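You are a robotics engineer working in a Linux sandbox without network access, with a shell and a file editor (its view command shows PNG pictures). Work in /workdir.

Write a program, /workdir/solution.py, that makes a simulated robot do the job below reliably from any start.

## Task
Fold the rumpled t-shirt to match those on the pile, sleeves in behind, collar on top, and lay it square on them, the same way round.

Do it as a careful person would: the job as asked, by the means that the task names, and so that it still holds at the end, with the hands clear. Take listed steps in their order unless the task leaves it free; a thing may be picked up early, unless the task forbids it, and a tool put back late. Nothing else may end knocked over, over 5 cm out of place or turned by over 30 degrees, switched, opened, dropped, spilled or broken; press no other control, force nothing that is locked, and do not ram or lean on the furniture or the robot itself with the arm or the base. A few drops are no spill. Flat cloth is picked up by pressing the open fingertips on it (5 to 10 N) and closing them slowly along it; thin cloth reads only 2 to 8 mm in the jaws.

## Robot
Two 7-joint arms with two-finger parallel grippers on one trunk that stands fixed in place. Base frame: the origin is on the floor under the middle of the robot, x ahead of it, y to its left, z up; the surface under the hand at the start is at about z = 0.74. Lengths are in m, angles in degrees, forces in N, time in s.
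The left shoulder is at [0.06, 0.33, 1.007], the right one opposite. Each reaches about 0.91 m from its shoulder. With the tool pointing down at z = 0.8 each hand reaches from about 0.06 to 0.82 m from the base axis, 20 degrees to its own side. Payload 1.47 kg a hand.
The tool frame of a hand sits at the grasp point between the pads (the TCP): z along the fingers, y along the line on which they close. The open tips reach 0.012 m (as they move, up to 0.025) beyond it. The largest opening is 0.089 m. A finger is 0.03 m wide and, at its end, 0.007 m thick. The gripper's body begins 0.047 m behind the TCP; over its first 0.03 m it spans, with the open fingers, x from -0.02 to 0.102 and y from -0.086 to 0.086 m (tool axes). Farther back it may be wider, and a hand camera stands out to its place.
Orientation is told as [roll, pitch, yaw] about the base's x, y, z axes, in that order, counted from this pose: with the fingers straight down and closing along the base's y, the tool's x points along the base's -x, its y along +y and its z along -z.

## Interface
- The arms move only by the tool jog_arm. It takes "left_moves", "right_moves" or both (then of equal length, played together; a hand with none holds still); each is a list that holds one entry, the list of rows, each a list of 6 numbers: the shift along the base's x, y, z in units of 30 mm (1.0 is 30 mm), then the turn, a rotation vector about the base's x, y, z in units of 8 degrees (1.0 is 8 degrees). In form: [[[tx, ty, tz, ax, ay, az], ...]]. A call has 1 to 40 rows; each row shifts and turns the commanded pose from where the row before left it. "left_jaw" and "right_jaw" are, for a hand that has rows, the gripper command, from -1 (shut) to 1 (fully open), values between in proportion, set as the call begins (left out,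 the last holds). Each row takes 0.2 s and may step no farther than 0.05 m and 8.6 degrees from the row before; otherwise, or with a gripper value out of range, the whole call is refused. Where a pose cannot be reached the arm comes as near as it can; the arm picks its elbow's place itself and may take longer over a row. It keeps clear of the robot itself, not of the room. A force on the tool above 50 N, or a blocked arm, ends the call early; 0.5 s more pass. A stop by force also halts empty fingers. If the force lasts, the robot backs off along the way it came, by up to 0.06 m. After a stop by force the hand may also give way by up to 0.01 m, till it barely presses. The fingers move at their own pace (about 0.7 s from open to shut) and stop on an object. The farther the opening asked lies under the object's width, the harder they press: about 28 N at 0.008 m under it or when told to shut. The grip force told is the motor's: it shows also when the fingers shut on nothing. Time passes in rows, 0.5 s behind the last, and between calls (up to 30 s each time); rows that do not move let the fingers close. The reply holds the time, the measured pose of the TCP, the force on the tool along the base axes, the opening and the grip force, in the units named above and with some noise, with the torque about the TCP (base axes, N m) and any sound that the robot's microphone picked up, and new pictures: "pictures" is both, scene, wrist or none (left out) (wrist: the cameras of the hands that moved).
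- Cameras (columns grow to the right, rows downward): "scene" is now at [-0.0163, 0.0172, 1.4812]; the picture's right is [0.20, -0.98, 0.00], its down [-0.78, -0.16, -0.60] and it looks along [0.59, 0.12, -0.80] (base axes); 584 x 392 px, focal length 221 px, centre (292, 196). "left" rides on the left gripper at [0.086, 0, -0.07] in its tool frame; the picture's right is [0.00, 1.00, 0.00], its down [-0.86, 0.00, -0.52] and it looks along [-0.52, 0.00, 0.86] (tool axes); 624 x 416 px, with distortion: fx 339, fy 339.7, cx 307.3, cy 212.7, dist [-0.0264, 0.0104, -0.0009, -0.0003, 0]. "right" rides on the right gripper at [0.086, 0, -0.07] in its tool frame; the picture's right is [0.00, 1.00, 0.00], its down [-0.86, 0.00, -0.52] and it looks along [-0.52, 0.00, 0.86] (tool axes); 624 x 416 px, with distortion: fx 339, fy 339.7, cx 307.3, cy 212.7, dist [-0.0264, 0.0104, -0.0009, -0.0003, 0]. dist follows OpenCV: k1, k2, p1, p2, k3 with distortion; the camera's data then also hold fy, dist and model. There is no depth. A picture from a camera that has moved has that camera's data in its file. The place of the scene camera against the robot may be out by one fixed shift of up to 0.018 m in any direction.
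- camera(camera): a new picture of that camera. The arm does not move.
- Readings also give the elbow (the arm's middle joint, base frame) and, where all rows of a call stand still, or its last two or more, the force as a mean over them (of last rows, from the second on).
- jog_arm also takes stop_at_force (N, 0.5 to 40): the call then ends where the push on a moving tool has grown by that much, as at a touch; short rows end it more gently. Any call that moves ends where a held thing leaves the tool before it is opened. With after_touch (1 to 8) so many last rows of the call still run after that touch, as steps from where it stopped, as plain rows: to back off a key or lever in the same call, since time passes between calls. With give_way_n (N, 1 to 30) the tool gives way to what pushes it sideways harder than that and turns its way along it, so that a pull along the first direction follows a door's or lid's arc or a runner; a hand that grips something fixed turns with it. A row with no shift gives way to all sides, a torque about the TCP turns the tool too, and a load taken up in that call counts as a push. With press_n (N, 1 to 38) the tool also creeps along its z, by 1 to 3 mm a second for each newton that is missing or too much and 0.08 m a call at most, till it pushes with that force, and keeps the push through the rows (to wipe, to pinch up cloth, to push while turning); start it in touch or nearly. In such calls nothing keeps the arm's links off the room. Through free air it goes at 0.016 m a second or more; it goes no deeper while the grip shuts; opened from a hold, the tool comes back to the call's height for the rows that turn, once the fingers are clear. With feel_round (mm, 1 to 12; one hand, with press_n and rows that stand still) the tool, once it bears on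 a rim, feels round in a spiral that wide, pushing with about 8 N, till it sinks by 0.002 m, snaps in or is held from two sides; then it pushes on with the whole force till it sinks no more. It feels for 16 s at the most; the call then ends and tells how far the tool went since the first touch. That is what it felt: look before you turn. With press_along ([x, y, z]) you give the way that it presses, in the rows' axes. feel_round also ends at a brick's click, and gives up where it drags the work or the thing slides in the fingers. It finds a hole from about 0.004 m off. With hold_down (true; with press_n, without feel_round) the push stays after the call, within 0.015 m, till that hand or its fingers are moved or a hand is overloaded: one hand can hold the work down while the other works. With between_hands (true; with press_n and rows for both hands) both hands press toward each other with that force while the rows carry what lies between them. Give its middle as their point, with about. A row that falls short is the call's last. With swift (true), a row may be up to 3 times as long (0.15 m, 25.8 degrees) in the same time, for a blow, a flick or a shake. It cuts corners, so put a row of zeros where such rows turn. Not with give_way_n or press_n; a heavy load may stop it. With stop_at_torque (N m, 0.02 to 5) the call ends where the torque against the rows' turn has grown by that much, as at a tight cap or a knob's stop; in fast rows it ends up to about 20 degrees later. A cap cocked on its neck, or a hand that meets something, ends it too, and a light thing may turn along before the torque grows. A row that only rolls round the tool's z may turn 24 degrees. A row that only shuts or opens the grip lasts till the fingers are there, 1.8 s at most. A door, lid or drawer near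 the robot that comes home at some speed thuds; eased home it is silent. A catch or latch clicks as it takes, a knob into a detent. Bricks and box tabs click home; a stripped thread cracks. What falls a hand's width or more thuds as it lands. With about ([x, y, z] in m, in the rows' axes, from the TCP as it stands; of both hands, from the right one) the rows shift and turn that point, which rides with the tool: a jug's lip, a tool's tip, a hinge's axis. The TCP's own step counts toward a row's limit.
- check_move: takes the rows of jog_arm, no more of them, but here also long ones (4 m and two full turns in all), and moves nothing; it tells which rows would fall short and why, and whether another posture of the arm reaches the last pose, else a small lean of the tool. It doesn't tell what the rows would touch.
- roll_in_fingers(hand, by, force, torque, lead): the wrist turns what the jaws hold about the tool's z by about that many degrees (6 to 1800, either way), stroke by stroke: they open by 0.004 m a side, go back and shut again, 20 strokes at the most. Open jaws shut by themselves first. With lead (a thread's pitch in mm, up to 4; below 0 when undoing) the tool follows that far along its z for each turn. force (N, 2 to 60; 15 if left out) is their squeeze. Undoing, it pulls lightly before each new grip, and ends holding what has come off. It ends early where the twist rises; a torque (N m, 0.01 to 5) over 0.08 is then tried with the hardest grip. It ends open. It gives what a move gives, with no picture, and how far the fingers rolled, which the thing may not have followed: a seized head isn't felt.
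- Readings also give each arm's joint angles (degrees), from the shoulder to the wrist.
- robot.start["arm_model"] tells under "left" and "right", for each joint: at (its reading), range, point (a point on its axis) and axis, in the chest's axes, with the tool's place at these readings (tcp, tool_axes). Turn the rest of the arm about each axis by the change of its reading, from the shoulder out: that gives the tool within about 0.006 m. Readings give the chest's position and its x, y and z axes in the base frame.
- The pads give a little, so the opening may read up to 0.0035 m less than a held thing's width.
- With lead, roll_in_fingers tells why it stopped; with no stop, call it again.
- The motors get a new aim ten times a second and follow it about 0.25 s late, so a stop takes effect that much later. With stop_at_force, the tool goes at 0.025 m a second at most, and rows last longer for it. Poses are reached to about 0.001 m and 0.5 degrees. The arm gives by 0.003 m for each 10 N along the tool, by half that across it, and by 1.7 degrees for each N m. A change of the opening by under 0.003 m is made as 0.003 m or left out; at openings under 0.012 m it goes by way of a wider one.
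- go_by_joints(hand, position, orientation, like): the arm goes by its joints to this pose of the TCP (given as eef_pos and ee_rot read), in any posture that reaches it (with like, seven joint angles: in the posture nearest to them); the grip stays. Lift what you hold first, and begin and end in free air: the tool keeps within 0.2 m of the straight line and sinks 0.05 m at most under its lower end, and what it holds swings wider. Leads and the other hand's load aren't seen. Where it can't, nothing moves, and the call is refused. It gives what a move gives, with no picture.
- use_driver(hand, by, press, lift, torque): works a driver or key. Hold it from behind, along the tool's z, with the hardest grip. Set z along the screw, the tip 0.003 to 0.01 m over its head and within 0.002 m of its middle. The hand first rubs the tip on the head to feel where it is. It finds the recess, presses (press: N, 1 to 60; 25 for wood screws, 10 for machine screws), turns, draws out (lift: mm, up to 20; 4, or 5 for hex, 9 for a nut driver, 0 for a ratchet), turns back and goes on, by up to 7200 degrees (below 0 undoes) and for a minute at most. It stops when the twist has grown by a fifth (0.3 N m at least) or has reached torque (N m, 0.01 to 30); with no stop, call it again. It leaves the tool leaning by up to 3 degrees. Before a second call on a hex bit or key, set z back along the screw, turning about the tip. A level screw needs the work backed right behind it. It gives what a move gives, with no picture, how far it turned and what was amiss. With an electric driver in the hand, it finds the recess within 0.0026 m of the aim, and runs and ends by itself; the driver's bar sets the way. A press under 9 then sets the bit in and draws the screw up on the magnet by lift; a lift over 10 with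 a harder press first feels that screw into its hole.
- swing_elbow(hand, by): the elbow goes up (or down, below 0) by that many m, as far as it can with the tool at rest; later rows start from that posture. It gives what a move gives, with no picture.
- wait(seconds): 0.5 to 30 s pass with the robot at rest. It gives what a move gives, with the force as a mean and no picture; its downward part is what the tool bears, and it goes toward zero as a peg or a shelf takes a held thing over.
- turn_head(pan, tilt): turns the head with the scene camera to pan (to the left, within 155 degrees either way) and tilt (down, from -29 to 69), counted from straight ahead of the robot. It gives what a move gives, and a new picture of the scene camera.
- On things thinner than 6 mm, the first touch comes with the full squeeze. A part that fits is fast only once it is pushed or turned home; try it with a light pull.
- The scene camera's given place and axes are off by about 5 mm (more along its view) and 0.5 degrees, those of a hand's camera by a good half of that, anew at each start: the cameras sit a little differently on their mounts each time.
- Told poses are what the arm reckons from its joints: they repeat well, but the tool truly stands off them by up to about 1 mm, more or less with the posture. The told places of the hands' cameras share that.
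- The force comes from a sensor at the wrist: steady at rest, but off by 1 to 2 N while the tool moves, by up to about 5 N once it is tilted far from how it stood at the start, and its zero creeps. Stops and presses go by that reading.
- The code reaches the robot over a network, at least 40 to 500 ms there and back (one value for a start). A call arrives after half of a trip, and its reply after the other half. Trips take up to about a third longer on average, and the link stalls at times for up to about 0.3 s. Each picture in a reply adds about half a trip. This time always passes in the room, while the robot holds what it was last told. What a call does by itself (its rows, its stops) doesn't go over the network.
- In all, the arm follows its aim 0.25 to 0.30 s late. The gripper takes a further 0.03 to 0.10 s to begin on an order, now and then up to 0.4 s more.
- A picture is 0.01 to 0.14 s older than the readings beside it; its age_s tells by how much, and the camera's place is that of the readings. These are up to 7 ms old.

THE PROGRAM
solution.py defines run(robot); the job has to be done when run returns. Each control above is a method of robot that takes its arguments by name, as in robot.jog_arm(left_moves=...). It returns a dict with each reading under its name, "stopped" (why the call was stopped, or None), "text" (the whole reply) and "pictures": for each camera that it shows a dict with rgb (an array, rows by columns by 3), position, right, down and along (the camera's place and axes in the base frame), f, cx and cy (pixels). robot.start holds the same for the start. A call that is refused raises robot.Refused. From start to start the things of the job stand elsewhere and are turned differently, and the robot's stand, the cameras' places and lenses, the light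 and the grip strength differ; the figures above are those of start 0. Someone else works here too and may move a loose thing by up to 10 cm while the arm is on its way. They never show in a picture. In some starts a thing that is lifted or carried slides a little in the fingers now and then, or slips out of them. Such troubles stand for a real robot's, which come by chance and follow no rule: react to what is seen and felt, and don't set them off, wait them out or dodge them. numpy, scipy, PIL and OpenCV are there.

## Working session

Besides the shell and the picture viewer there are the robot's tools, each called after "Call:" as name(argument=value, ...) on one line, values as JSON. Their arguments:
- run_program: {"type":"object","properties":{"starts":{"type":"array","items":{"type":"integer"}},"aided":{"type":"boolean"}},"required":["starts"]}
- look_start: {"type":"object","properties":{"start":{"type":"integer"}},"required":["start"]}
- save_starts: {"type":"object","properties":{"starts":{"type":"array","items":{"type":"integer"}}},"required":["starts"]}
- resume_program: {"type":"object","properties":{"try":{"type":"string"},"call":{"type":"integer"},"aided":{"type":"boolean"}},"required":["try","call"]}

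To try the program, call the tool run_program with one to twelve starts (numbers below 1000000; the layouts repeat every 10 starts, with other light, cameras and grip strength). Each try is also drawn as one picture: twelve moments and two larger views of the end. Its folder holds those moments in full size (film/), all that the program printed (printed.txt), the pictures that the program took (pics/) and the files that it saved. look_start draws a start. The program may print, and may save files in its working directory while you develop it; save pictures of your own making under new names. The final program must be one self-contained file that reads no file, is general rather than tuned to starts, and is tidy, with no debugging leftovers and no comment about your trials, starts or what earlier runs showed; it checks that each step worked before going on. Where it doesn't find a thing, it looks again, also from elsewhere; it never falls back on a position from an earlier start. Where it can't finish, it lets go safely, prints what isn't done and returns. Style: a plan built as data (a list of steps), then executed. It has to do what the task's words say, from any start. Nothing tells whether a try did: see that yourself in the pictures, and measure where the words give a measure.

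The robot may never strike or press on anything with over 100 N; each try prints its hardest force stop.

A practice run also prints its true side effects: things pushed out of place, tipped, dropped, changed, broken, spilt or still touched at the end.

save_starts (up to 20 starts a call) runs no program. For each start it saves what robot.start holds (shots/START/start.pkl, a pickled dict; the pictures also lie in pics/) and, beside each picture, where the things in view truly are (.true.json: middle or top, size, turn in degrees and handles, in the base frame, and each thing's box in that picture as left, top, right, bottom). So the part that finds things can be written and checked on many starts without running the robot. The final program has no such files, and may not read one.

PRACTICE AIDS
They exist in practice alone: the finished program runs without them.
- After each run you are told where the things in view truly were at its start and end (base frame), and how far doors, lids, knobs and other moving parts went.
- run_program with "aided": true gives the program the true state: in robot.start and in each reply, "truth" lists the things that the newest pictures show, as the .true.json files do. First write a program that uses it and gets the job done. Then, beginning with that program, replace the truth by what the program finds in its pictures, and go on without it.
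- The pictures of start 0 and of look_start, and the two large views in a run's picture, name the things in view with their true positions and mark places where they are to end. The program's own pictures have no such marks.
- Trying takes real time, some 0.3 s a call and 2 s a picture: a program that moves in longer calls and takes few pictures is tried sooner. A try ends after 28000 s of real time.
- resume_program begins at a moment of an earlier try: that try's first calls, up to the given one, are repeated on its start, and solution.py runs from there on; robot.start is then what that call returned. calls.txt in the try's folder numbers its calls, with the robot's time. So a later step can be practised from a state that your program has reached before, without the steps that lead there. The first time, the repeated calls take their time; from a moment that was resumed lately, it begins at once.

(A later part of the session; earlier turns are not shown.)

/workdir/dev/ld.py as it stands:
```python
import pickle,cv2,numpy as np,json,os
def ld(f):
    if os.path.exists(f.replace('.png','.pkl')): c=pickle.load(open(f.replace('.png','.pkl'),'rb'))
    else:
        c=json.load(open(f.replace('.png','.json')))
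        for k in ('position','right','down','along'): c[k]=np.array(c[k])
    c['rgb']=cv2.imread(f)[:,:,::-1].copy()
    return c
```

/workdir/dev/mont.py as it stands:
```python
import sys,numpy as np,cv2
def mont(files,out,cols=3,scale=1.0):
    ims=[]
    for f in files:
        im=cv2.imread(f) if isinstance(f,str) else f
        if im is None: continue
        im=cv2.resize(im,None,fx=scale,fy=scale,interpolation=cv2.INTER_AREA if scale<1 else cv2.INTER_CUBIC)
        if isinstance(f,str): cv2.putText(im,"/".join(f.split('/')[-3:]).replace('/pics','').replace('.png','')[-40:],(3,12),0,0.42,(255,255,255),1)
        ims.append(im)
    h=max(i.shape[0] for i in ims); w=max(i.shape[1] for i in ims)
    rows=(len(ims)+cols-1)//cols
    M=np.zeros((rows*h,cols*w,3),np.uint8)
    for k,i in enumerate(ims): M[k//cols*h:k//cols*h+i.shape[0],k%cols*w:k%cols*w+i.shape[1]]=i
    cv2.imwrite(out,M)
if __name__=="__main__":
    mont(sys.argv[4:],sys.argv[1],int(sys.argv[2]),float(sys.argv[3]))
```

Call:
run_program(starts=[0,1,2,3,4,5,6,7,8,9,11,15], aided=true)

```text
start 0: the program ran to its end; ended at 289 s after 99 calls; force stops 0; side effects: none; picture: runs/008_start0/film.png
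truly, at the start (base frame, m): rumpled orange t-shirt middle [0.573, 0.05, 0.766], its own corners (two of the hem, then the upper outer ends) [[0.518, 0.026, 0.746], [0.544, 0.074, 0.742], [0.583, 0.017, 0.741], [0.57, 0.196, 0.747]], the middle of its top edge [0.612, 0.089, 0.742], 20% lying open; red plug middle [0.598, -0.35, 0.746], turned -90.0 degrees
truly, at the end (base frame, m): rumpled orange t-shirt middle [0.57, 0.513, 0.799], its own corners (two of the hem, then the upper outer ends) [[0.629, 0.58, 0.783], [0.653, 0.433, 0.783], [0.627, 0.532, 0.795], [0.611, 0.525, 0.791]], the middle of its top edge [0.649, 0.53, 0.783], 26% lying open; folded orange t-shirt middle [0.555, 0.507, 0.771], turned -89.0 degrees; folded orange t-shirt middle [0.563, 0.512, 0.75], turned -91.0 degrees

start 1: the program ran to its end; ended at 306 s after 115 calls; force stops 0; side effects: none; picture: runs/008_start1/film.png
truly, at the start (base frame, m): rumpled orange t-shirt middle [0.662, 0.251, 0.766], its own corners (two of the hem, then the upper outer ends) [[0.611, 0.22, 0.746], [0.63, 0.27, 0.742], [0.677, 0.22, 0.741], [0.637, 0.395, 0.747]], the middle of its top edge [0.695, 0.295, 0.742], 20% lying open
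truly, at the end (base frame, m): rumpled orange t-shirt middle [0.733, 0.091, 0.756], its own corners (two of the hem, then the upper outer ends) [[0.812, 0.042, 0.755], [0.784, 0.158, 0.761], [0.767, 0.092, 0.759], [0.785, 0.134, 0.766]], the middle of its top edge [0.843, 0.094, 0.745], 27% lying open; red plug middle [0.648, -0.25, 0.746], turned -90.0 degrees; folded orange t-shirt middle [0.604, 0.607, 0.771], turned -89.0 degrees

start 2: the program ran to its end; ended at 362 s after 139 calls; force stops 0; side effects: none; picture: runs/008_start2/film.png
truly, at the start (base frame, m): rumpled orange t-shirt middle [0.518, 0.03, 0.766], its own corners (two of the hem, then the upper outer ends) [[0.46, 0.019, 0.746], [0.494, 0.059, 0.742], [0.521, -0.004, 0.741], [0.545, 0.174, 0.747]], the middle of its top edge [0.565, 0.06, 0.742], 20% lying open; red plug middle [0.498, -0.35, 0.746], turned -90.0 degrees; folded orange t-shirt middle [0.454, 0.507, 0.771], turned -89.0 degrees; folded orange t-shirt middle [0.463, 0.512, 0.75], turned -91.0 degrees
truly, at the end (base frame, m): rumpled orange t-shirt middle [0.456, 0.501, 0.795], its own corners (two of the hem, then the upper outer ends) [[0.539, 0.581, 0.794], [0.527, 0.406, 0.784], [0.534, 0.505, 0.785], [0.49, 0.49, 0.795]], the middle of its top edge [0.583, 0.482, 0.766], 29% lying open; folded orange t-shirt middle [0.454, 0.507, 0.771], turned -89.0 degrees; folded orange t-shirt middle [0.463, 0.512, 0.75], turned -91.0 degrees

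start 3: the program ran to its end; ended at 188 s after 70 calls; force stops 0; side effects: none; picture: runs/008_start3/film.png
truly, at the start (base frame, m): rumpled orange t-shirt middle [0.525, 0.011, 0.766], its own corners (two of the hem, then the upper outer ends) [[0.471, -0.014, 0.746], [0.495, 0.034, 0.742], [0.536, -0.022, 0.741], [0.517, 0.157, 0.747]], the middle of its top edge [0.563, 0.051, 0.742], 21% lying open; folded orange t-shirt middle [0.454, 0.407, 0.771], turned -89.0 degrees; red plug middle [0.498, -0.45, 0.746], turned -90.0 degrees; folded orange t-shirt middle [0.463, 0.412, 0.75], turned -91.0 degrees
truly, at the end (base frame, m): rumpled orange t-shirt middle [0.446, 0.005, 0.746], its own corners (two of the hem, then the upper outer ends) [[0.675, -0.171, 0.755], [0.673, 0.154, 0.742], [0.315, 0.254, 0.754], [0.351, -0.246, 0.744]], the middle of its top edge [0.411, 0.019, 0.746], 72% lying open

start 4: the program ran to its end; ended at 318 s after 125 calls; force stops 0; side effects: none; picture: runs/008_start4/film.png
truly, at the start (base frame, m): rumpled orange t-shirt middle [0.633, 0.122, 0.766], its own corners (two of the hem, then the upper outer ends) [[0.581, 0.092, 0.746], [0.601, 0.142, 0.742], [0.647, 0.09, 0.741], [0.613, 0.267, 0.747]], the middle of its top edge [0.667, 0.165, 0.742], 20% lying open; red plug middle [0.598, -0.35, 0.746], turned -90.0 degrees; folded orange t-shirt middle [0.554, 0.507, 0.771], turned -89.0 degrees
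truly, at the end (base frame, m): rumpled orange t-shirt middle [0.571, 0.504, 0.795], its own corners (two of the hem, then the upper outer ends) [[0.64, 0.55, 0.783], [0.588, 0.412, 0.788], [0.699, 0.421, 0.789], [0.697, 0.593, 0.743]], the middle of its top edge [0.684, 0.492, 0.76], 32% lying open; folded orange t-shirt middle [0.554, 0.507, 0.771], turned -89.0 degrees; folded orange t-shirt middle [0.563, 0.512, 0.75], turned -91.0 degrees

start 5: the program ran to its end; ended at 359 s after 128 calls; force stops 0; side effects: none; picture: runs/008_start5/film.png
truly, at the start (base frame, m): rumpled orange t-shirt middle [0.476, -0.044, 0.766], its own corners (two of the hem, then the upper outer ends) [[0.417, -0.043, 0.746], [0.459, -0.011, 0.742], [0.472, -0.079, 0.741], [0.534, 0.09, 0.747]], the middle of its top edge [0.528, -0.025, 0.742], 20% lying open; folded orange t-shirt middle [0.504, 0.357, 0.771], turned -89.0 degrees
truly, at the end (base frame, m): rumpled orange t-shirt middle [0.482, 0.358, 0.795], its own corners (two of the hem, then the upper outer ends) [[0.586, 0.398, 0.797], [0.559, 0.245, 0.765], [0.534, 0.206, 0.761], [0.482, 0.367, 0.8]], the middle of its top edge [0.558, 0.34, 0.794], 26% lying open; folded orange t-shirt middle [0.504, 0.357, 0.771], turned -89.0 degrees; folded orange t-shirt middle [0.513, 0.362, 0.75], turned -91.0 degrees

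start 6: the program ran to its end; ended at 211 s after 77 calls; force stops 0; side effects: none; picture: runs/008_start6/film.png
truly, at the start (base frame, m): rumpled orange t-shirt middle [0.624, 0.22, 0.766], its own corners (two of the hem, then the upper outer ends) [[0.583, 0.176, 0.746], [0.588, 0.23, 0.742], [0.646, 0.193, 0.741], [0.563, 0.353, 0.747]], the middle of its top edge [0.645, 0.271, 0.742], 20% lying open; folded orange t-shirt middle [0.555, 0.607, 0.771], turned -89.0 degrees; folded orange t-shirt middle [0.563, 0.612, 0.75], turned -91.0 degrees; red plug middle [0.598, -0.25, 0.746], turned -90.0 degrees
truly, at the end (base frame, m): rumpled orange t-shirt middle [0.637, 0.087, 0.745], its own corners (two of the hem, then the upper outer ends) [[0.401, -0.103, 0.745], [0.393, 0.237, 0.757], [0.744, 0.36, 0.755], [0.747, -0.167, 0.742]], the middle of its top edge [0.836, 0.096, 0.742], 92% lying open; red plug middle [0.598, -0.25, 0.746], turned -90.0 degrees; folded orange t-shirt middle [0.555, 0.607, 0.771], turned -89.0 degrees; folded orange t-shirt middle [0.563, 0.612, 0.75], turned -91.0 degrees; wiring chart middle [0.929, -0.48, 0.963], turned -90.0 degrees

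start 7: the program ran to its end; ended at 342 s after 131 calls; force stops 0; side effects: none; picture: runs/008_start7/film.png
truly, at the start (base frame, m): rumpled orange t-shirt middle [0.564, 0.233, 0.766], its own corners (two of the hem, then the upper outer ends) [[0.506, 0.22, 0.746], [0.54, 0.261, 0.742], [0.568, 0.198, 0.741], [0.59, 0.376, 0.747]], the middle of its top edge [0.61, 0.263, 0.742], 20% lying open; red plug middle [0.548, -0.25, 0.746], turned -90.0 degrees
truly, at the end (base frame, m): rumpled orange t-shirt middle [0.53, 0.063, 0.753], its own corners (two of the hem, then the upper outer ends) [[0.466, -0.013, 0.747], [0.469, 0.204, 0.75], [0.472, 0.09, 0.755], [0.477, 0.008, 0.748]], the middle of its top edge [0.396, 0.03, 0.742], 34% lying open

start 8: the program ran to its end; ended at 334 s after 129 calls; force stops 0; side effects: none; picture: runs/008_start8/film.png
truly, at the start (base frame, m): rumpled orange t-shirt middle [0.574, 0.21, 0.766], its own corners (two of the hem, then the upper outer ends) [[0.532, 0.168, 0.746], [0.539, 0.222, 0.742], [0.596, 0.183, 0.741], [0.519, 0.345, 0.747]], the middle of its top edge [0.597, 0.26, 0.742], 21% lying open; red plug middle [0.548, -0.25, 0.746], turned -90.0 degrees; folded orange t-shirt middle [0.505, 0.607, 0.771], turned -89.0 degrees; folded orange t-shirt middle [0.513, 0.612, 0.75], turned -91.0 degrees
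truly, at the end (base frame, m): rumpled orange t-shirt middle [0.519, 0.609, 0.8], its own corners (two of the hem, then the upper outer ends) [[0.574, 0.657, 0.783], [0.569, 0.523, 0.801], [0.58, 0.641, 0.798], [0.586, 0.642, 0.785]], the middle of its top edge [0.604, 0.604, 0.783], 26% lying open; folded orange t-shirt middle [0.505, 0.607, 0.771], turned -89.0 degrees; folded orange t-shirt middle [0.513, 0.612, 0.75], turned -91.0 degrees

start 9: the program ran to its end; ended at 332 s after 126 calls; force stops 0; side effects: none; picture: runs/008_start9/film.png
truly, at the start (base frame, m): rumpled orange t-shirt middle [0.473, -0.092, 0.766], its own corners (two of the hem, then the upper outer ends) [[0.42, -0.121, 0.746], [0.442, -0.071, 0.742], [0.486, -0.125, 0.741], [0.457, 0.053, 0.747]], the middle of its top edge [0.508, -0.051, 0.742], 20% lying open; folded orange t-shirt middle [0.404, 0.357, 0.771], turned -89.0 degrees; red plug middle [0.448, -0.5, 0.746], turned -90.0 degrees; folded orange t-shirt middle [0.413, 0.362, 0.75], turned -91.0 degrees
truly, at the end (base frame, m): rumpled orange t-shirt middle [0.397, 0.354, 0.793], its own corners (two of the hem, then the upper outer ends) [[0.466, 0.403, 0.788], [0.467, 0.251, 0.77], [0.471, 0.244, 0.763], [0.413, 0.413, 0.795]], the middle of its top edge [0.462, 0.343, 0.798], 26% lying open; folded orange t-shirt middle [0.404, 0.357, 0.771], turned -89.0 degrees; folded orange t-shirt middle [0.413, 0.362, 0.75], turned -91.0 degrees

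start 11: the program ran to its end; ended at 232 s after 91 calls; force stops 1, the hardest at 50 N; side effects: none; picture: runs/008_start11/film.png
truly, at the start (base frame, m): rumpled orange t-shirt middle [0.662, 0.251, 0.766], its own corners (two of the hem, then the upper outer ends) [[0.611, 0.22, 0.746], [0.63, 0.27, 0.742], [0.677, 0.22, 0.741], [0.637, 0.395, 0.747]], the middle of its top edge [0.695, 0.295, 0.742], 20% lying open; folded orange t-shirt middle [0.604, 0.607, 0.771], turned -89.0 degrees; red plug middle [0.648, -0.25, 0.746], turned -90.0 degrees; folded orange t-shirt middle [0.613, 0.612, 0.75], turned -91.0 degrees
truly, at the end (base frame, m): rumpled orange t-shirt middle [0.696, 0.026, 0.747], its own corners (two of the hem, then the upper outer ends) [[0.476, -0.153, 0.751], [0.455, 0.097, 0.755], [0.808, 0.045, 0.773], [0.779, -0.148, 0.757]], the middle of its top edge [0.892, 0.084, 0.742], 71% lying open; red plug middle [0.648, -0.25, 0.746], turned -90.0 degrees; wiring chart middle [0.979, -0.48, 0.963], turned -90.0 degrees

start 15: the program ran to its end; ended at 396 s after 151 calls; force stops 0; side effects: none; picture: runs/008_start15/film.png
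truly, at the start (base frame, m): rumpled orange t-shirt middle [0.476, -0.044, 0.766], its own corners (two of the hem, then the upper outer ends) [[0.417, -0.043, 0.746], [0.459, -0.011, 0.742], [0.472, -0.079, 0.741], [0.534, 0.09, 0.747]], the middle of its top edge [0.528, -0.025, 0.742], 20% lying open; folded orange t-shirt middle [0.504, 0.357, 0.771], turned -89.0 degrees
truly, at the end (base frame, m): rumpled orange t-shirt middle [0.519, 0.347, 0.79], its own corners (two of the hem, then the upper outer ends) [[0.636, 0.457, 0.779], [0.627, 0.261, 0.745], [0.545, 0.393, 0.794], [0.553, 0.342, 0.786]], the middle of its top edge [0.629, 0.368, 0.782], 29% lying open; folded orange t-shirt middle [0.504, 0.361, 0.771], turned -88.0 degrees; folded orange t-shirt middle [0.513, 0.362, 0.75], turned -91.0 degrees
```

```bash
cd /workdir/dev; python3 stages.py 10 190 4,14 ../runs/008_start{0,1,2,3,4,5,6,7,8,9,11,15}; for s in 0 1 2 3 4 5 6 7 8 9 11 15; do echo "== $s $(grep variant ../runs/008_start$s/log.txt | cut -c9-120)"; grep -E "^(RETRY|box|<run|[A-Za-z]*Error|   text)" ../runs/008_start$s/log.txt | cut -c1-150; done
```

```text
== 0 {'pinch': (0.03, 0.008), 'drop': 0.045, 'fdrop': 0.04, 'uv': (0.14, 0.36), 'lift': 0.035, 'travel': 0.075, 'way'
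box [0.599 0.005] [0.472 0.212] 2.246254061948094 fill 1.00 jut 0.013
box [0.716 0.011] [0.228 0.221] 1.7462540619480942 fill 0.99 jut 0.009
== 1 {'pinch': (0.022, 0.012), 'drop': 0.045, 'fdrop': 0.04, 'uv': (0.15, 0.33), 'lift': 0.035, 'travel': 0.075, 'way
RETRY a pinch caught no cloth
box [0.625 0.093] [0.434 0.228] 1.1963088016647527 fill 0.98 jut 0.016
   text ['left hand out of reach, approached as far as the arm can: row 1 (row 1: joint 4 at its end (1 is at the shoulder); short by 0.035 m and 1.0 
RETRY a move ended early (out of reach)
<run_path>.Trouble: a move ended early (out of reach)
== 2 {'pinch': (0.03, 0.016), 'drop': 0.045, 'fdrop': 0.04, 'uv': (0.14, 0.36), 'lift': 0.06, 'travel': 0.075, 'way':
box [0.556 0.001] [0.462 0.226] 3.709668192354798 fill 0.99 jut 0.016
box [0.671 0.005] [0.233 0.226] 3.709668192354798 fill 0.98 jut 0.014
box [0.52  0.002] [0.262 0.236] 1.0 fill 0.96 jut 0.012
== 3 {'pinch': (0.03, 0.008), 'drop': 0.07, 'fdrop': 0.04, 'uv': (0.15, 0.33), 'lift': 0.06, 'travel': 0.075, 'way': 
RETRY the arms have no clear way for that
<run_path>.Trouble: the arms have no clear way for that
== 4 {'pinch': (0.022, 0.012), 'drop': 0.07, 'fdrop': 0.04, 'uv': (0.14, 0.36), 'lift': 0.035, 'travel': 0.075, 'way'
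box [0.614 0.005] [0.428 0.227] 6.703746725041276 fill 0.99 jut 0.017
box [0.724 0.015] [0.219 0.23 ] 5.203746725041276 fill 0.96 jut 0.013
== 5 {'pinch': (0.03, 0.016), 'drop': 0.07, 'fdrop': 0.04, 'uv': (0.15, 0.33), 'lift': 0.035, 'travel': 0.075, 'way':
box [ 0.58  -0.037] [0.397 0.229] 5.180299653599036 fill 0.96 jut 0.013
   text ['right hand out of reach, approached as far as the arm can: row 5 (row 5: the arm is stretched; short by 0.01 m and 0.0 degrees)']
box [ 0.677 -0.029] [0.199 0.225] 4.680299653599036 fill 0.99 jut 0.012
== 6 {'pinch': (0.03, 0.008), 'drop': 0.045, 'fdrop': 0.055, 'uv': (0.14, 0.36), 'lift': 0.06, 'travel': 0.075, 'way'
RETRY a move ended early (out of reach)
<run_path>.Trouble: a move ended early (out of reach)
== 7 {'pinch': (0.022, 0.012), 'drop': 0.045, 'fdrop': 0.055, 'uv': (0.15, 0.33), 'lift': 0.06, 'travel': 0.075, 'way
box [0.556 0.103] [0.456 0.222] -0.17293077048325167 fill 0.98 jut 0.014
box [0.669 0.106] [0.237 0.229] 1.3270692295167483 fill 0.97 jut 0.013
box [0.528 0.08 ] [0.252 0.254] -5.0 fill 0.92 jut 0.010
<run_path>.Trouble: the arms have no clear way for that
== 8 {'pinch': (0.03, 0.016), 'drop': 0.045, 'fdrop': 0.055, 'uv': (0.14, 0.36), 'lift': 0.035, 'travel': 0.075, 'way
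box [0.564 0.106] [0.448 0.208] 5.579361445338693 fill 0.98 jut 0.012
box [0.679 0.112] [0.228 0.207] 1.5793614453386926 fill 0.98 jut 0.013
== 9 {'pinch': (0.03, 0.008), 'drop': 0.07, 'fdrop': 0.055, 'uv': (0.15, 0.33), 'lift': 0.035, 'travel': 0.075, 'way'
box [ 0.556 -0.03 ] [0.447 0.221] 6.443793234105046 fill 0.98 jut 0.020
box [ 0.671 -0.017] [0.23  0.217] 7.943793234105046 fill 0.99 jut 0.014
== 11 {'pinch': (0.022, 0.012), 'drop': 0.07, 'fdrop': 0.055, 'uv': (0.14, 0.36), 'lift': 0.06, 'travel': 0.075, 'way'
RETRY a move ended early (stopped in row 7 (right hand): the force on the tool passed its limit at 50 N (the readings are from after the stop); the co
<run_path>.Trouble: a move ended early (stopped in row 7 (right hand): the force on the tool passed its limit at 50 N (the readings are from after the
== 15 {'pinch': (0.03, 0.016), 'drop': 0.07, 'fdrop': 0.055, 'uv': (0.15, 0.33), 'lift': 0.06, 'travel': 0.075, 'way':
box [ 0.581 -0.06 ] [0.441 0.216] 3.6616185261531395 fill 0.98 jut 0.012
   text ['right hand out of reach, approached as far as the arm can: row 3 (row 3: the arm is stretched; short by 0.003 m and 0.0 degrees)']
box [ 0.705 -0.057] [0.207 0.214] 3.6616185261531395 fill 0.98 jut 0.016
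box [ 0.515 -0.049] [0.217 0.231] 1.5 fill 0.96 jut 0.011
box [0.542 0.051] [0.234 0.242] -30.0 fill 0.89 jut 0.019
```

View /tmp/m.png

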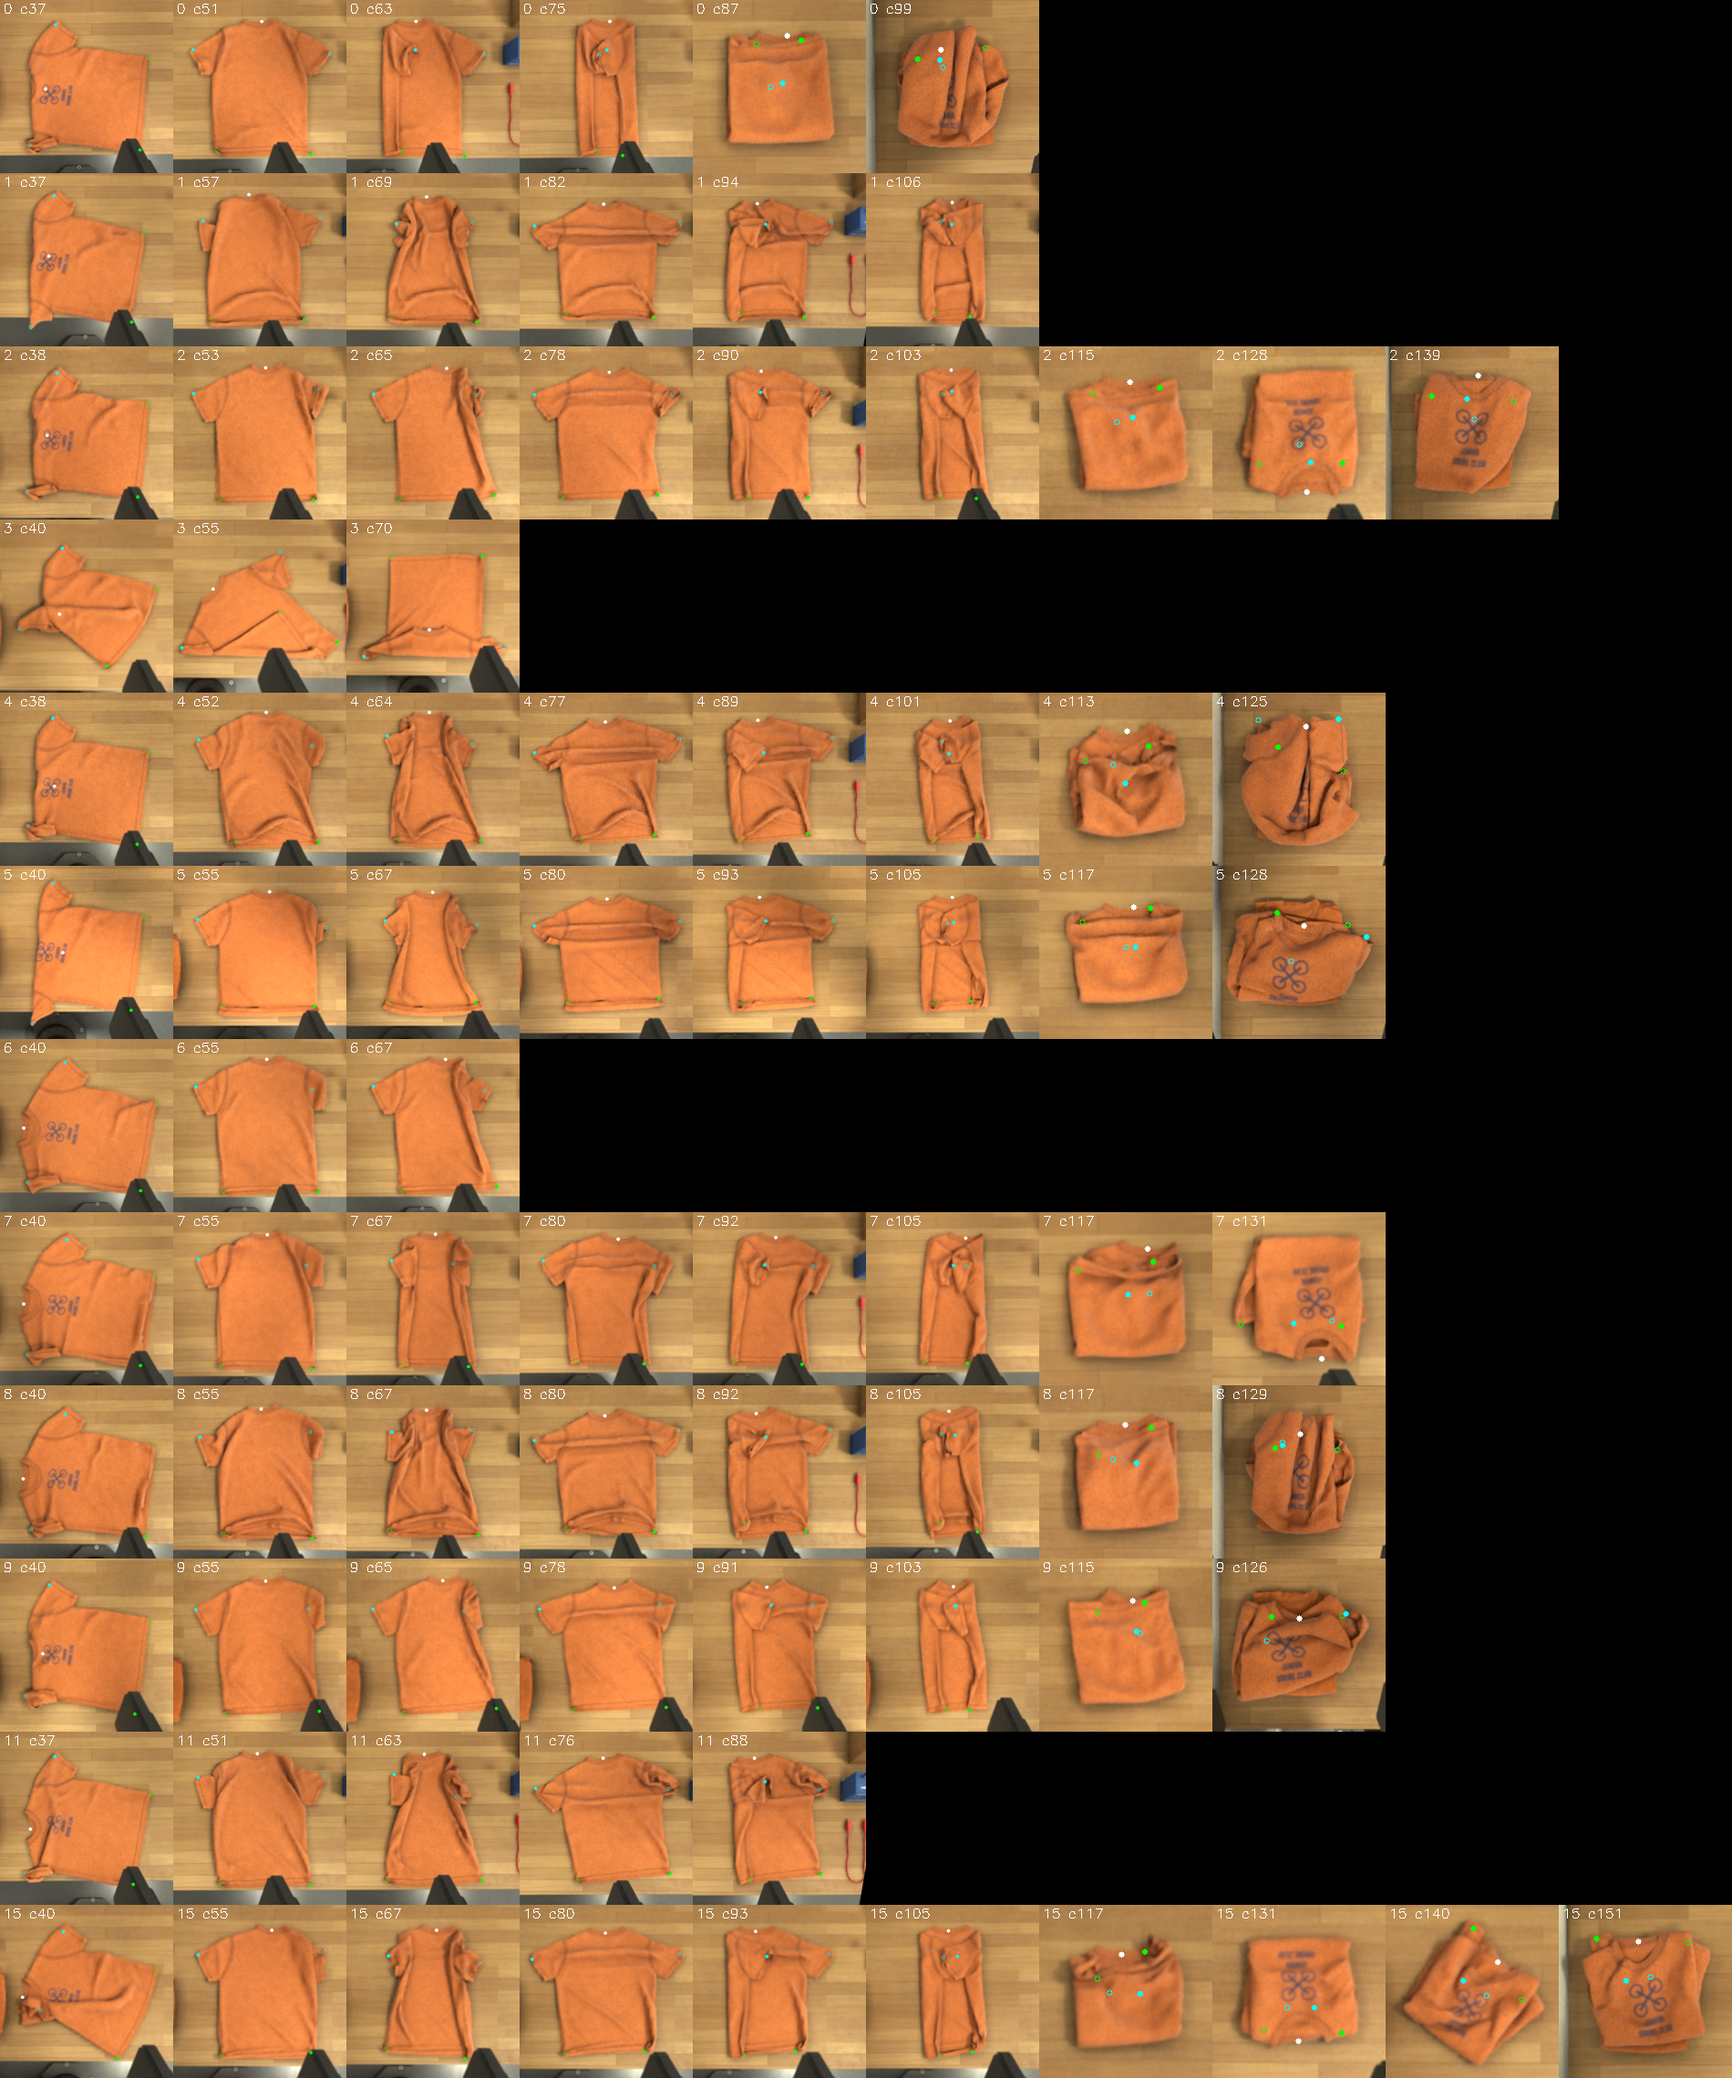

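```bash
cd /workdir/dev && cat build.sh && wc -l *.py && cat b0_head.py b1_arm.py
```

```text
#!/bin/bash
cd /workdir/dev
cat b0_head.py b1_arm.py b2_see.py b3_fit.py > core.py
cat core.py b4_hands.py dbg.py ${1:-b5_job.py} > ../solution.py
python3 -m py_compile ../solution.py
   299 a_core.py
    58 b0_head.py
   138 b1_arm.py
   101 b2_see.py
    91 b3_fit.py
    98 b4_hands.py
   362 b5_job.py
   388 core.py
    27 dbg.py
    41 fake.py
    46 kin.py
     8 ld.py
    74 lib0.py
    38 looks.py
    16 mont.py
    14 p1.py
    33 p2.py
    19 p3.py
    85 p4.py
    23 segtest.py
    34 stages.py
    28 stereo.py
    21 tfit.py
    25 vis0.py
  2067 total
import math

import cv2
import numpy as np
from scipy import ndimage
from scipy.spatial.transform import Rotation

HANDS = ("left", "right")
SIDE = {"left": 1, "right": -1}
TABLE = 0.74                # height of the table top
JAW_SPAN = 0.089
UP = np.array([0, 0, 1.0, 0, 0, 0])
TURN = np.array([0, 0, 0, 1.0, 0, 0])
TOOL_DOWN = np.diag([-1.0, 1.0, -1.0])
WRIST_BACK, WRIST_ASIDE = 0.247, 0.076   # where the wrist's middle lies from the TCP
ARM_SPAN = 0.632            # shoulder to wrist, a little short of a straight arm
RES = 0.002                 # cell of the table map
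MAP_X, MAP_Y = 1.1, 0.9     # its far left corner
MAP_SHAPE = (500, 750)


class Trouble(Exception):
    """A step did not work out."""


# ---------------------------------------------------------------- geometry

def unit(v):
    return np.asarray(v, float) / max(np.linalg.norm(v), 1e-9)


def heading(v):
    return math.degrees(math.atan2(v[1], v[0]))


def wrapped(degrees):
    return (degrees + 180) % 360 - 180


def toward(degrees):
    return np.array([math.cos(math.radians(degrees)), math.sin(math.radians(degrees))])


def pose(xy, z, yaw, lean=(0, 0)):
    """A hand's pose: place, turn about the fingers, and the way and angle by which they lean."""
    return np.array([xy[0], xy[1], z, yaw, lean[0], lean[1]], float)


def rotation(p):
    zero = np.zeros_like(p[..., 3])
    return (Rotation.from_rotvec(np.stack([p[..., 5], -p[..., 4], zero], -1), degrees=True)
            * Rotation.from_rotvec(np.stack([zero, zero, p[..., 3]], -1), degrees=True))


def jaw(width):
    return float(np.clip(2 * width / JAW_SPAN - 1, -1, 1))


def subdivide(routes, stride, twist):
    """Cuts the hands' lists of poses into equally many steps no longer than stride and twist."""
    steps = {h: [r[0]] for h, r in routes.items()}
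    for goals in list(zip(*routes.values()))[1:]:
        legs = {h: goal - steps[h][-1] for h, goal in zip(routes, goals)}
        longest = max(max(np.linalg.norm(d[:3]) / stride, (abs(d[3]) * 1.05 + np.linalg.norm(d[4:])) / twist) for d in legs.values())
        count = max(1, math.ceil(longest - 0.01))
        for h, d in legs.items():
            steps[h] += [steps[h][-1] + d * (i + 1) / count for i in range(count)]
    return {h: np.array(s) for h, s in steps.items()}


class Arm:
    """Kinematics of one arm, to tell what it reaches and where its links will go. Joints come in batches."""

    GIRTH = np.array([0.06, 0.065, 0.055, 0.05, 0.05, 0.06, 0.055, 0.05, 0.05, 0.025, 0.03, 0.03])
    HAND = np.array([[0, 0, -0.09], [0.08, 0, -0.07], [0, 0.045, -0.07], [0, -0.045, -0.07]])

    def __init__(self, hand, start):
        model, chest = start["arm_model"][hand], np.array(start["chest position"])
        self.hand = hand
        self.at = np.radians(model["at"])
        self.points = np.array(model["point"]) + chest
        self.axes = np.array([unit(a) for a in model["axis"]])
        self.tcp = np.array(model["tcp"]) + chest
        self.tool = np.array(model["tool_axes"]).T
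        self.range = np.radians(model["range"])
        self.shoulder = self.points[0]

    def forward(self, q):
        turn, shift, points, axes = np.tile(np.eye(3), (len(q), 1, 1)), np.zeros((len(q), 3)), [], []
        for point, axis, angle in zip(self.points, self.axes, (q - self.at).T):
            points.append(turn @ point + shift)
            axes.append(turn @ axis)
            turn = turn @ Rotation.from_rotvec(np.outer(angle, axis)).as_matrix()
            shift = points[-1] - turn @ point
        return turn @ self.tcp + shift, turn @ self.tool, np.stack(points, 1), np.stack(axes, 1)

    def follow(self, q, poses, swing=None, rounds=2):
        """The joints that reach the poses from q by the least change, or with the elbow swung that far to the left."""
        want = rotation(poses).as_matrix() @ TOOL_DOWN
        for _ in range(rounds):
            tcp, tool, points, axes = self.forward(q)
            error = np.c_[poses[:, :3] - tcp, Rotation.from_matrix(want @ tool.swapaxes(1, 2)).as_rotvec()]
            columns = np.dstack([np.cross(axes, tcp[:, None] - points), axes])
            inverse = columns @ np.linalg.inv(columns.swapaxes(1, 2) @ columns + 1e-4 * np.eye(6))
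            step = (inverse @ error[..., None])[..., 0]
            if swing is not None:
                left = np.cross([0, 0, 1.0], unit(poses[0, :3] - self.shoulder))
                pull = np.cross(axes, points[:, 3:4] - points) @ left * (np.arange(7) < 3)
                pull = pull - (inverse @ columns.swapaxes(1, 2) @ pull[..., None])[..., 0]
                step += pull * 25 * (swing - (points[:, 3] - self.shoulder) @ left)[:, None]
            q = q + step * np.minimum(1, 0.3 / (np.abs(step).max(1, keepdims=True) + 1e-9))
        return q

    def postures(self, poses, swing):
        bearing, side = math.radians(heading(poses[0, :2] - self.shoulder[:2])), SIDE[self.hand]
        q = np.array([[-side * bearing, -0.4, 0, 1.9, 0, 1.3, side * (math.radians(p[3] - 180) - bearing)] for p in poses])
        return self.follow(self.follow(q, poses, rounds=10), poses, swing, rounds=30)

    def body(self, q):
        """Middles of the balls (radii: GIRTH) that stand for the arm, and the TCP."""
        tcp, tool, points, _ = self.forward(q)
        elbow, wrist, flange = points[:, 3], points[:, 5], points[:, 6]
        links = [(elbow + self.shoulder) / 2, *(elbow + (wrist - elbow) * f for f in (0, 0.25, 0.5, 0.75, 1)), (wrist + flange) / 2, flange]
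        return np.concatenate([np.stack(links, 1), tcp[:, None] + self.HAND @ tool.swapaxes(1, 2)], 1), tcp

    def risk(self, q, wall):
        """How far each posture comes into the margins of wall, table, head and joint limits, in cm or the like."""
        balls = self.body(q)[0]
        mast = np.linalg.norm(balls[..., :2] - [-0.03, 0], axis=2) - self.GIRTH - 0.1
        room = np.minimum.reduce([wall - 0.055 - balls[..., 1] - self.GIRTH, balls[..., 2] - self.GIRTH - TABLE - 0.005, mast])
        play = np.minimum(q - self.range[:, 0], self.range[:, 1] - q).min(1)
        return 100 * np.maximum(-room.min(1), 0) + 20 * np.maximum(0.2 - play, 0)

    def reaches(self, p):
        fingers = rotation(p).apply([0, 0, -1.0])
        wrist = p[:3] - WRIST_BACK * fingers - self.shoulder
        along = wrist @ fingers
        return math.hypot(along, np.linalg.norm(wrist - along * fingers) - WRIST_ASIDE) < ARM_SPAN

    def leaning(self, xy, z, yaw, least=0):
        """The pose at that place, leaning outward no more than the reach demands."""
        out = unit(np.asarray(xy) - self.shoulder[:2])
        for angle in range(least, 76, 3):
            p = pose(xy, z, yaw, out * angle)
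            if self.reaches(p):
                break
        return p

    def pinch_pose(self, xy, closing, width, z=TABLE, least=0):
        """Pose with both fingertips level on the surface at xy, closing about along that heading."""
        out = np.asarray(xy) - self.shoulder[:2]
        options = [(abs(off) + angle * 0.7, off, angle) for off in range(-80, 81, 10) for angle in range(least, 46, 5)]
        for _, off, angle in sorted(options):
            yaw = closing + off - 90
            way = toward(yaw) * np.sign(toward(yaw) @ out)
            sin, cos = math.sin(math.radians(angle)), math.cos(math.radians(angle))
            tip = 0.025 - 0.013 * (width / JAW_SPAN) ** 3
            p = pose(xy - way * (0.02 * sin - 0.008 * (angle > 0) * cos), z + tip * cos + 0.009 * sin, yaw, way * angle)
            if self.reaches(p) and self.reaches(p + UP * 0.06):
                return p
        raise Trouble("a point of the shirt is out of reach")


def plan(arms, routes, wall, joints):
    """Picks for each hand the way round of the tool and the first posture that keep its route clearest.

    Returns the risk that remains, and for each hand the turn to add to its route and the joints to start from.
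    """
    steps, options = subdivide(routes, 0.06, 12), {}
    for h, route in steps.items():
        arm = arms[h]
        neutral = 180 + heading(route[:, :2].mean(0) - arm.shoulder[:2])
        first = 180 * math.floor((neutral - (route[:, 3].min() + route[:, 3].max()) / 2) / 180)
        turns, swings = (g.ravel() for g in np.meshgrid([first, first + 180], [0, -0.05, 0.05, -0.1, 0.1, -0.16, 0.16]))
        q = begin = arm.postures(route[0] + np.outer(turns, TURN), swings)
        risk = np.max([arm.risk(joints[h] + (q - joints[h]) * f, wall) for f in (0.35, 0.7)], 0)
        awkward, balls = np.zeros(len(q)), []
        for p in route:
            q = arm.follow(q, p + np.outer(turns, TURN))
            body, tcp = arm.body(q)
            risk = np.maximum(risk, arm.risk(q, wall) + 1000 * np.maximum(np.linalg.norm(tcp - p[:3], axis=1) - 0.004, 0))
            awkward = np.maximum(awkward, 0.1 * (q[:, 2] ** 2 + q[:, 4] ** 2) + 0.05 * q[:, 6] ** 2)
            balls.append(body)
        options[h] = turns, begin, risk, awkward, np.stack(balls, 1)
    if len(options) == 1:
        (h, (turns, begin, risk, awkward, _)), = options.items()
        i = np.argmin(risk + awkward)
        return risk[i], {h: (turns[i], begin[i])}
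    left, right = options["left"], options["right"]
    gap = np.array([(np.linalg.norm(balls[None, :, :, None] - right[4][:, :, None], axis=4) - Arm.GIRTH[:, None] - Arm.GIRTH).min((1, 2, 3))
                    for balls in left[4]])
    risk = left[2][:, None] + right[2] + 100 * np.maximum(0.04 - gap, 0)
    i, j = np.unravel_index(np.argmin(risk + left[3][:, None] + right[3] - 2 * np.minimum(gap, 0.15)), risk.shape)
    return risk[i, j], {"left": (left[0][i], left[1][i]), "right": (right[0][j], right[1][j])}
```

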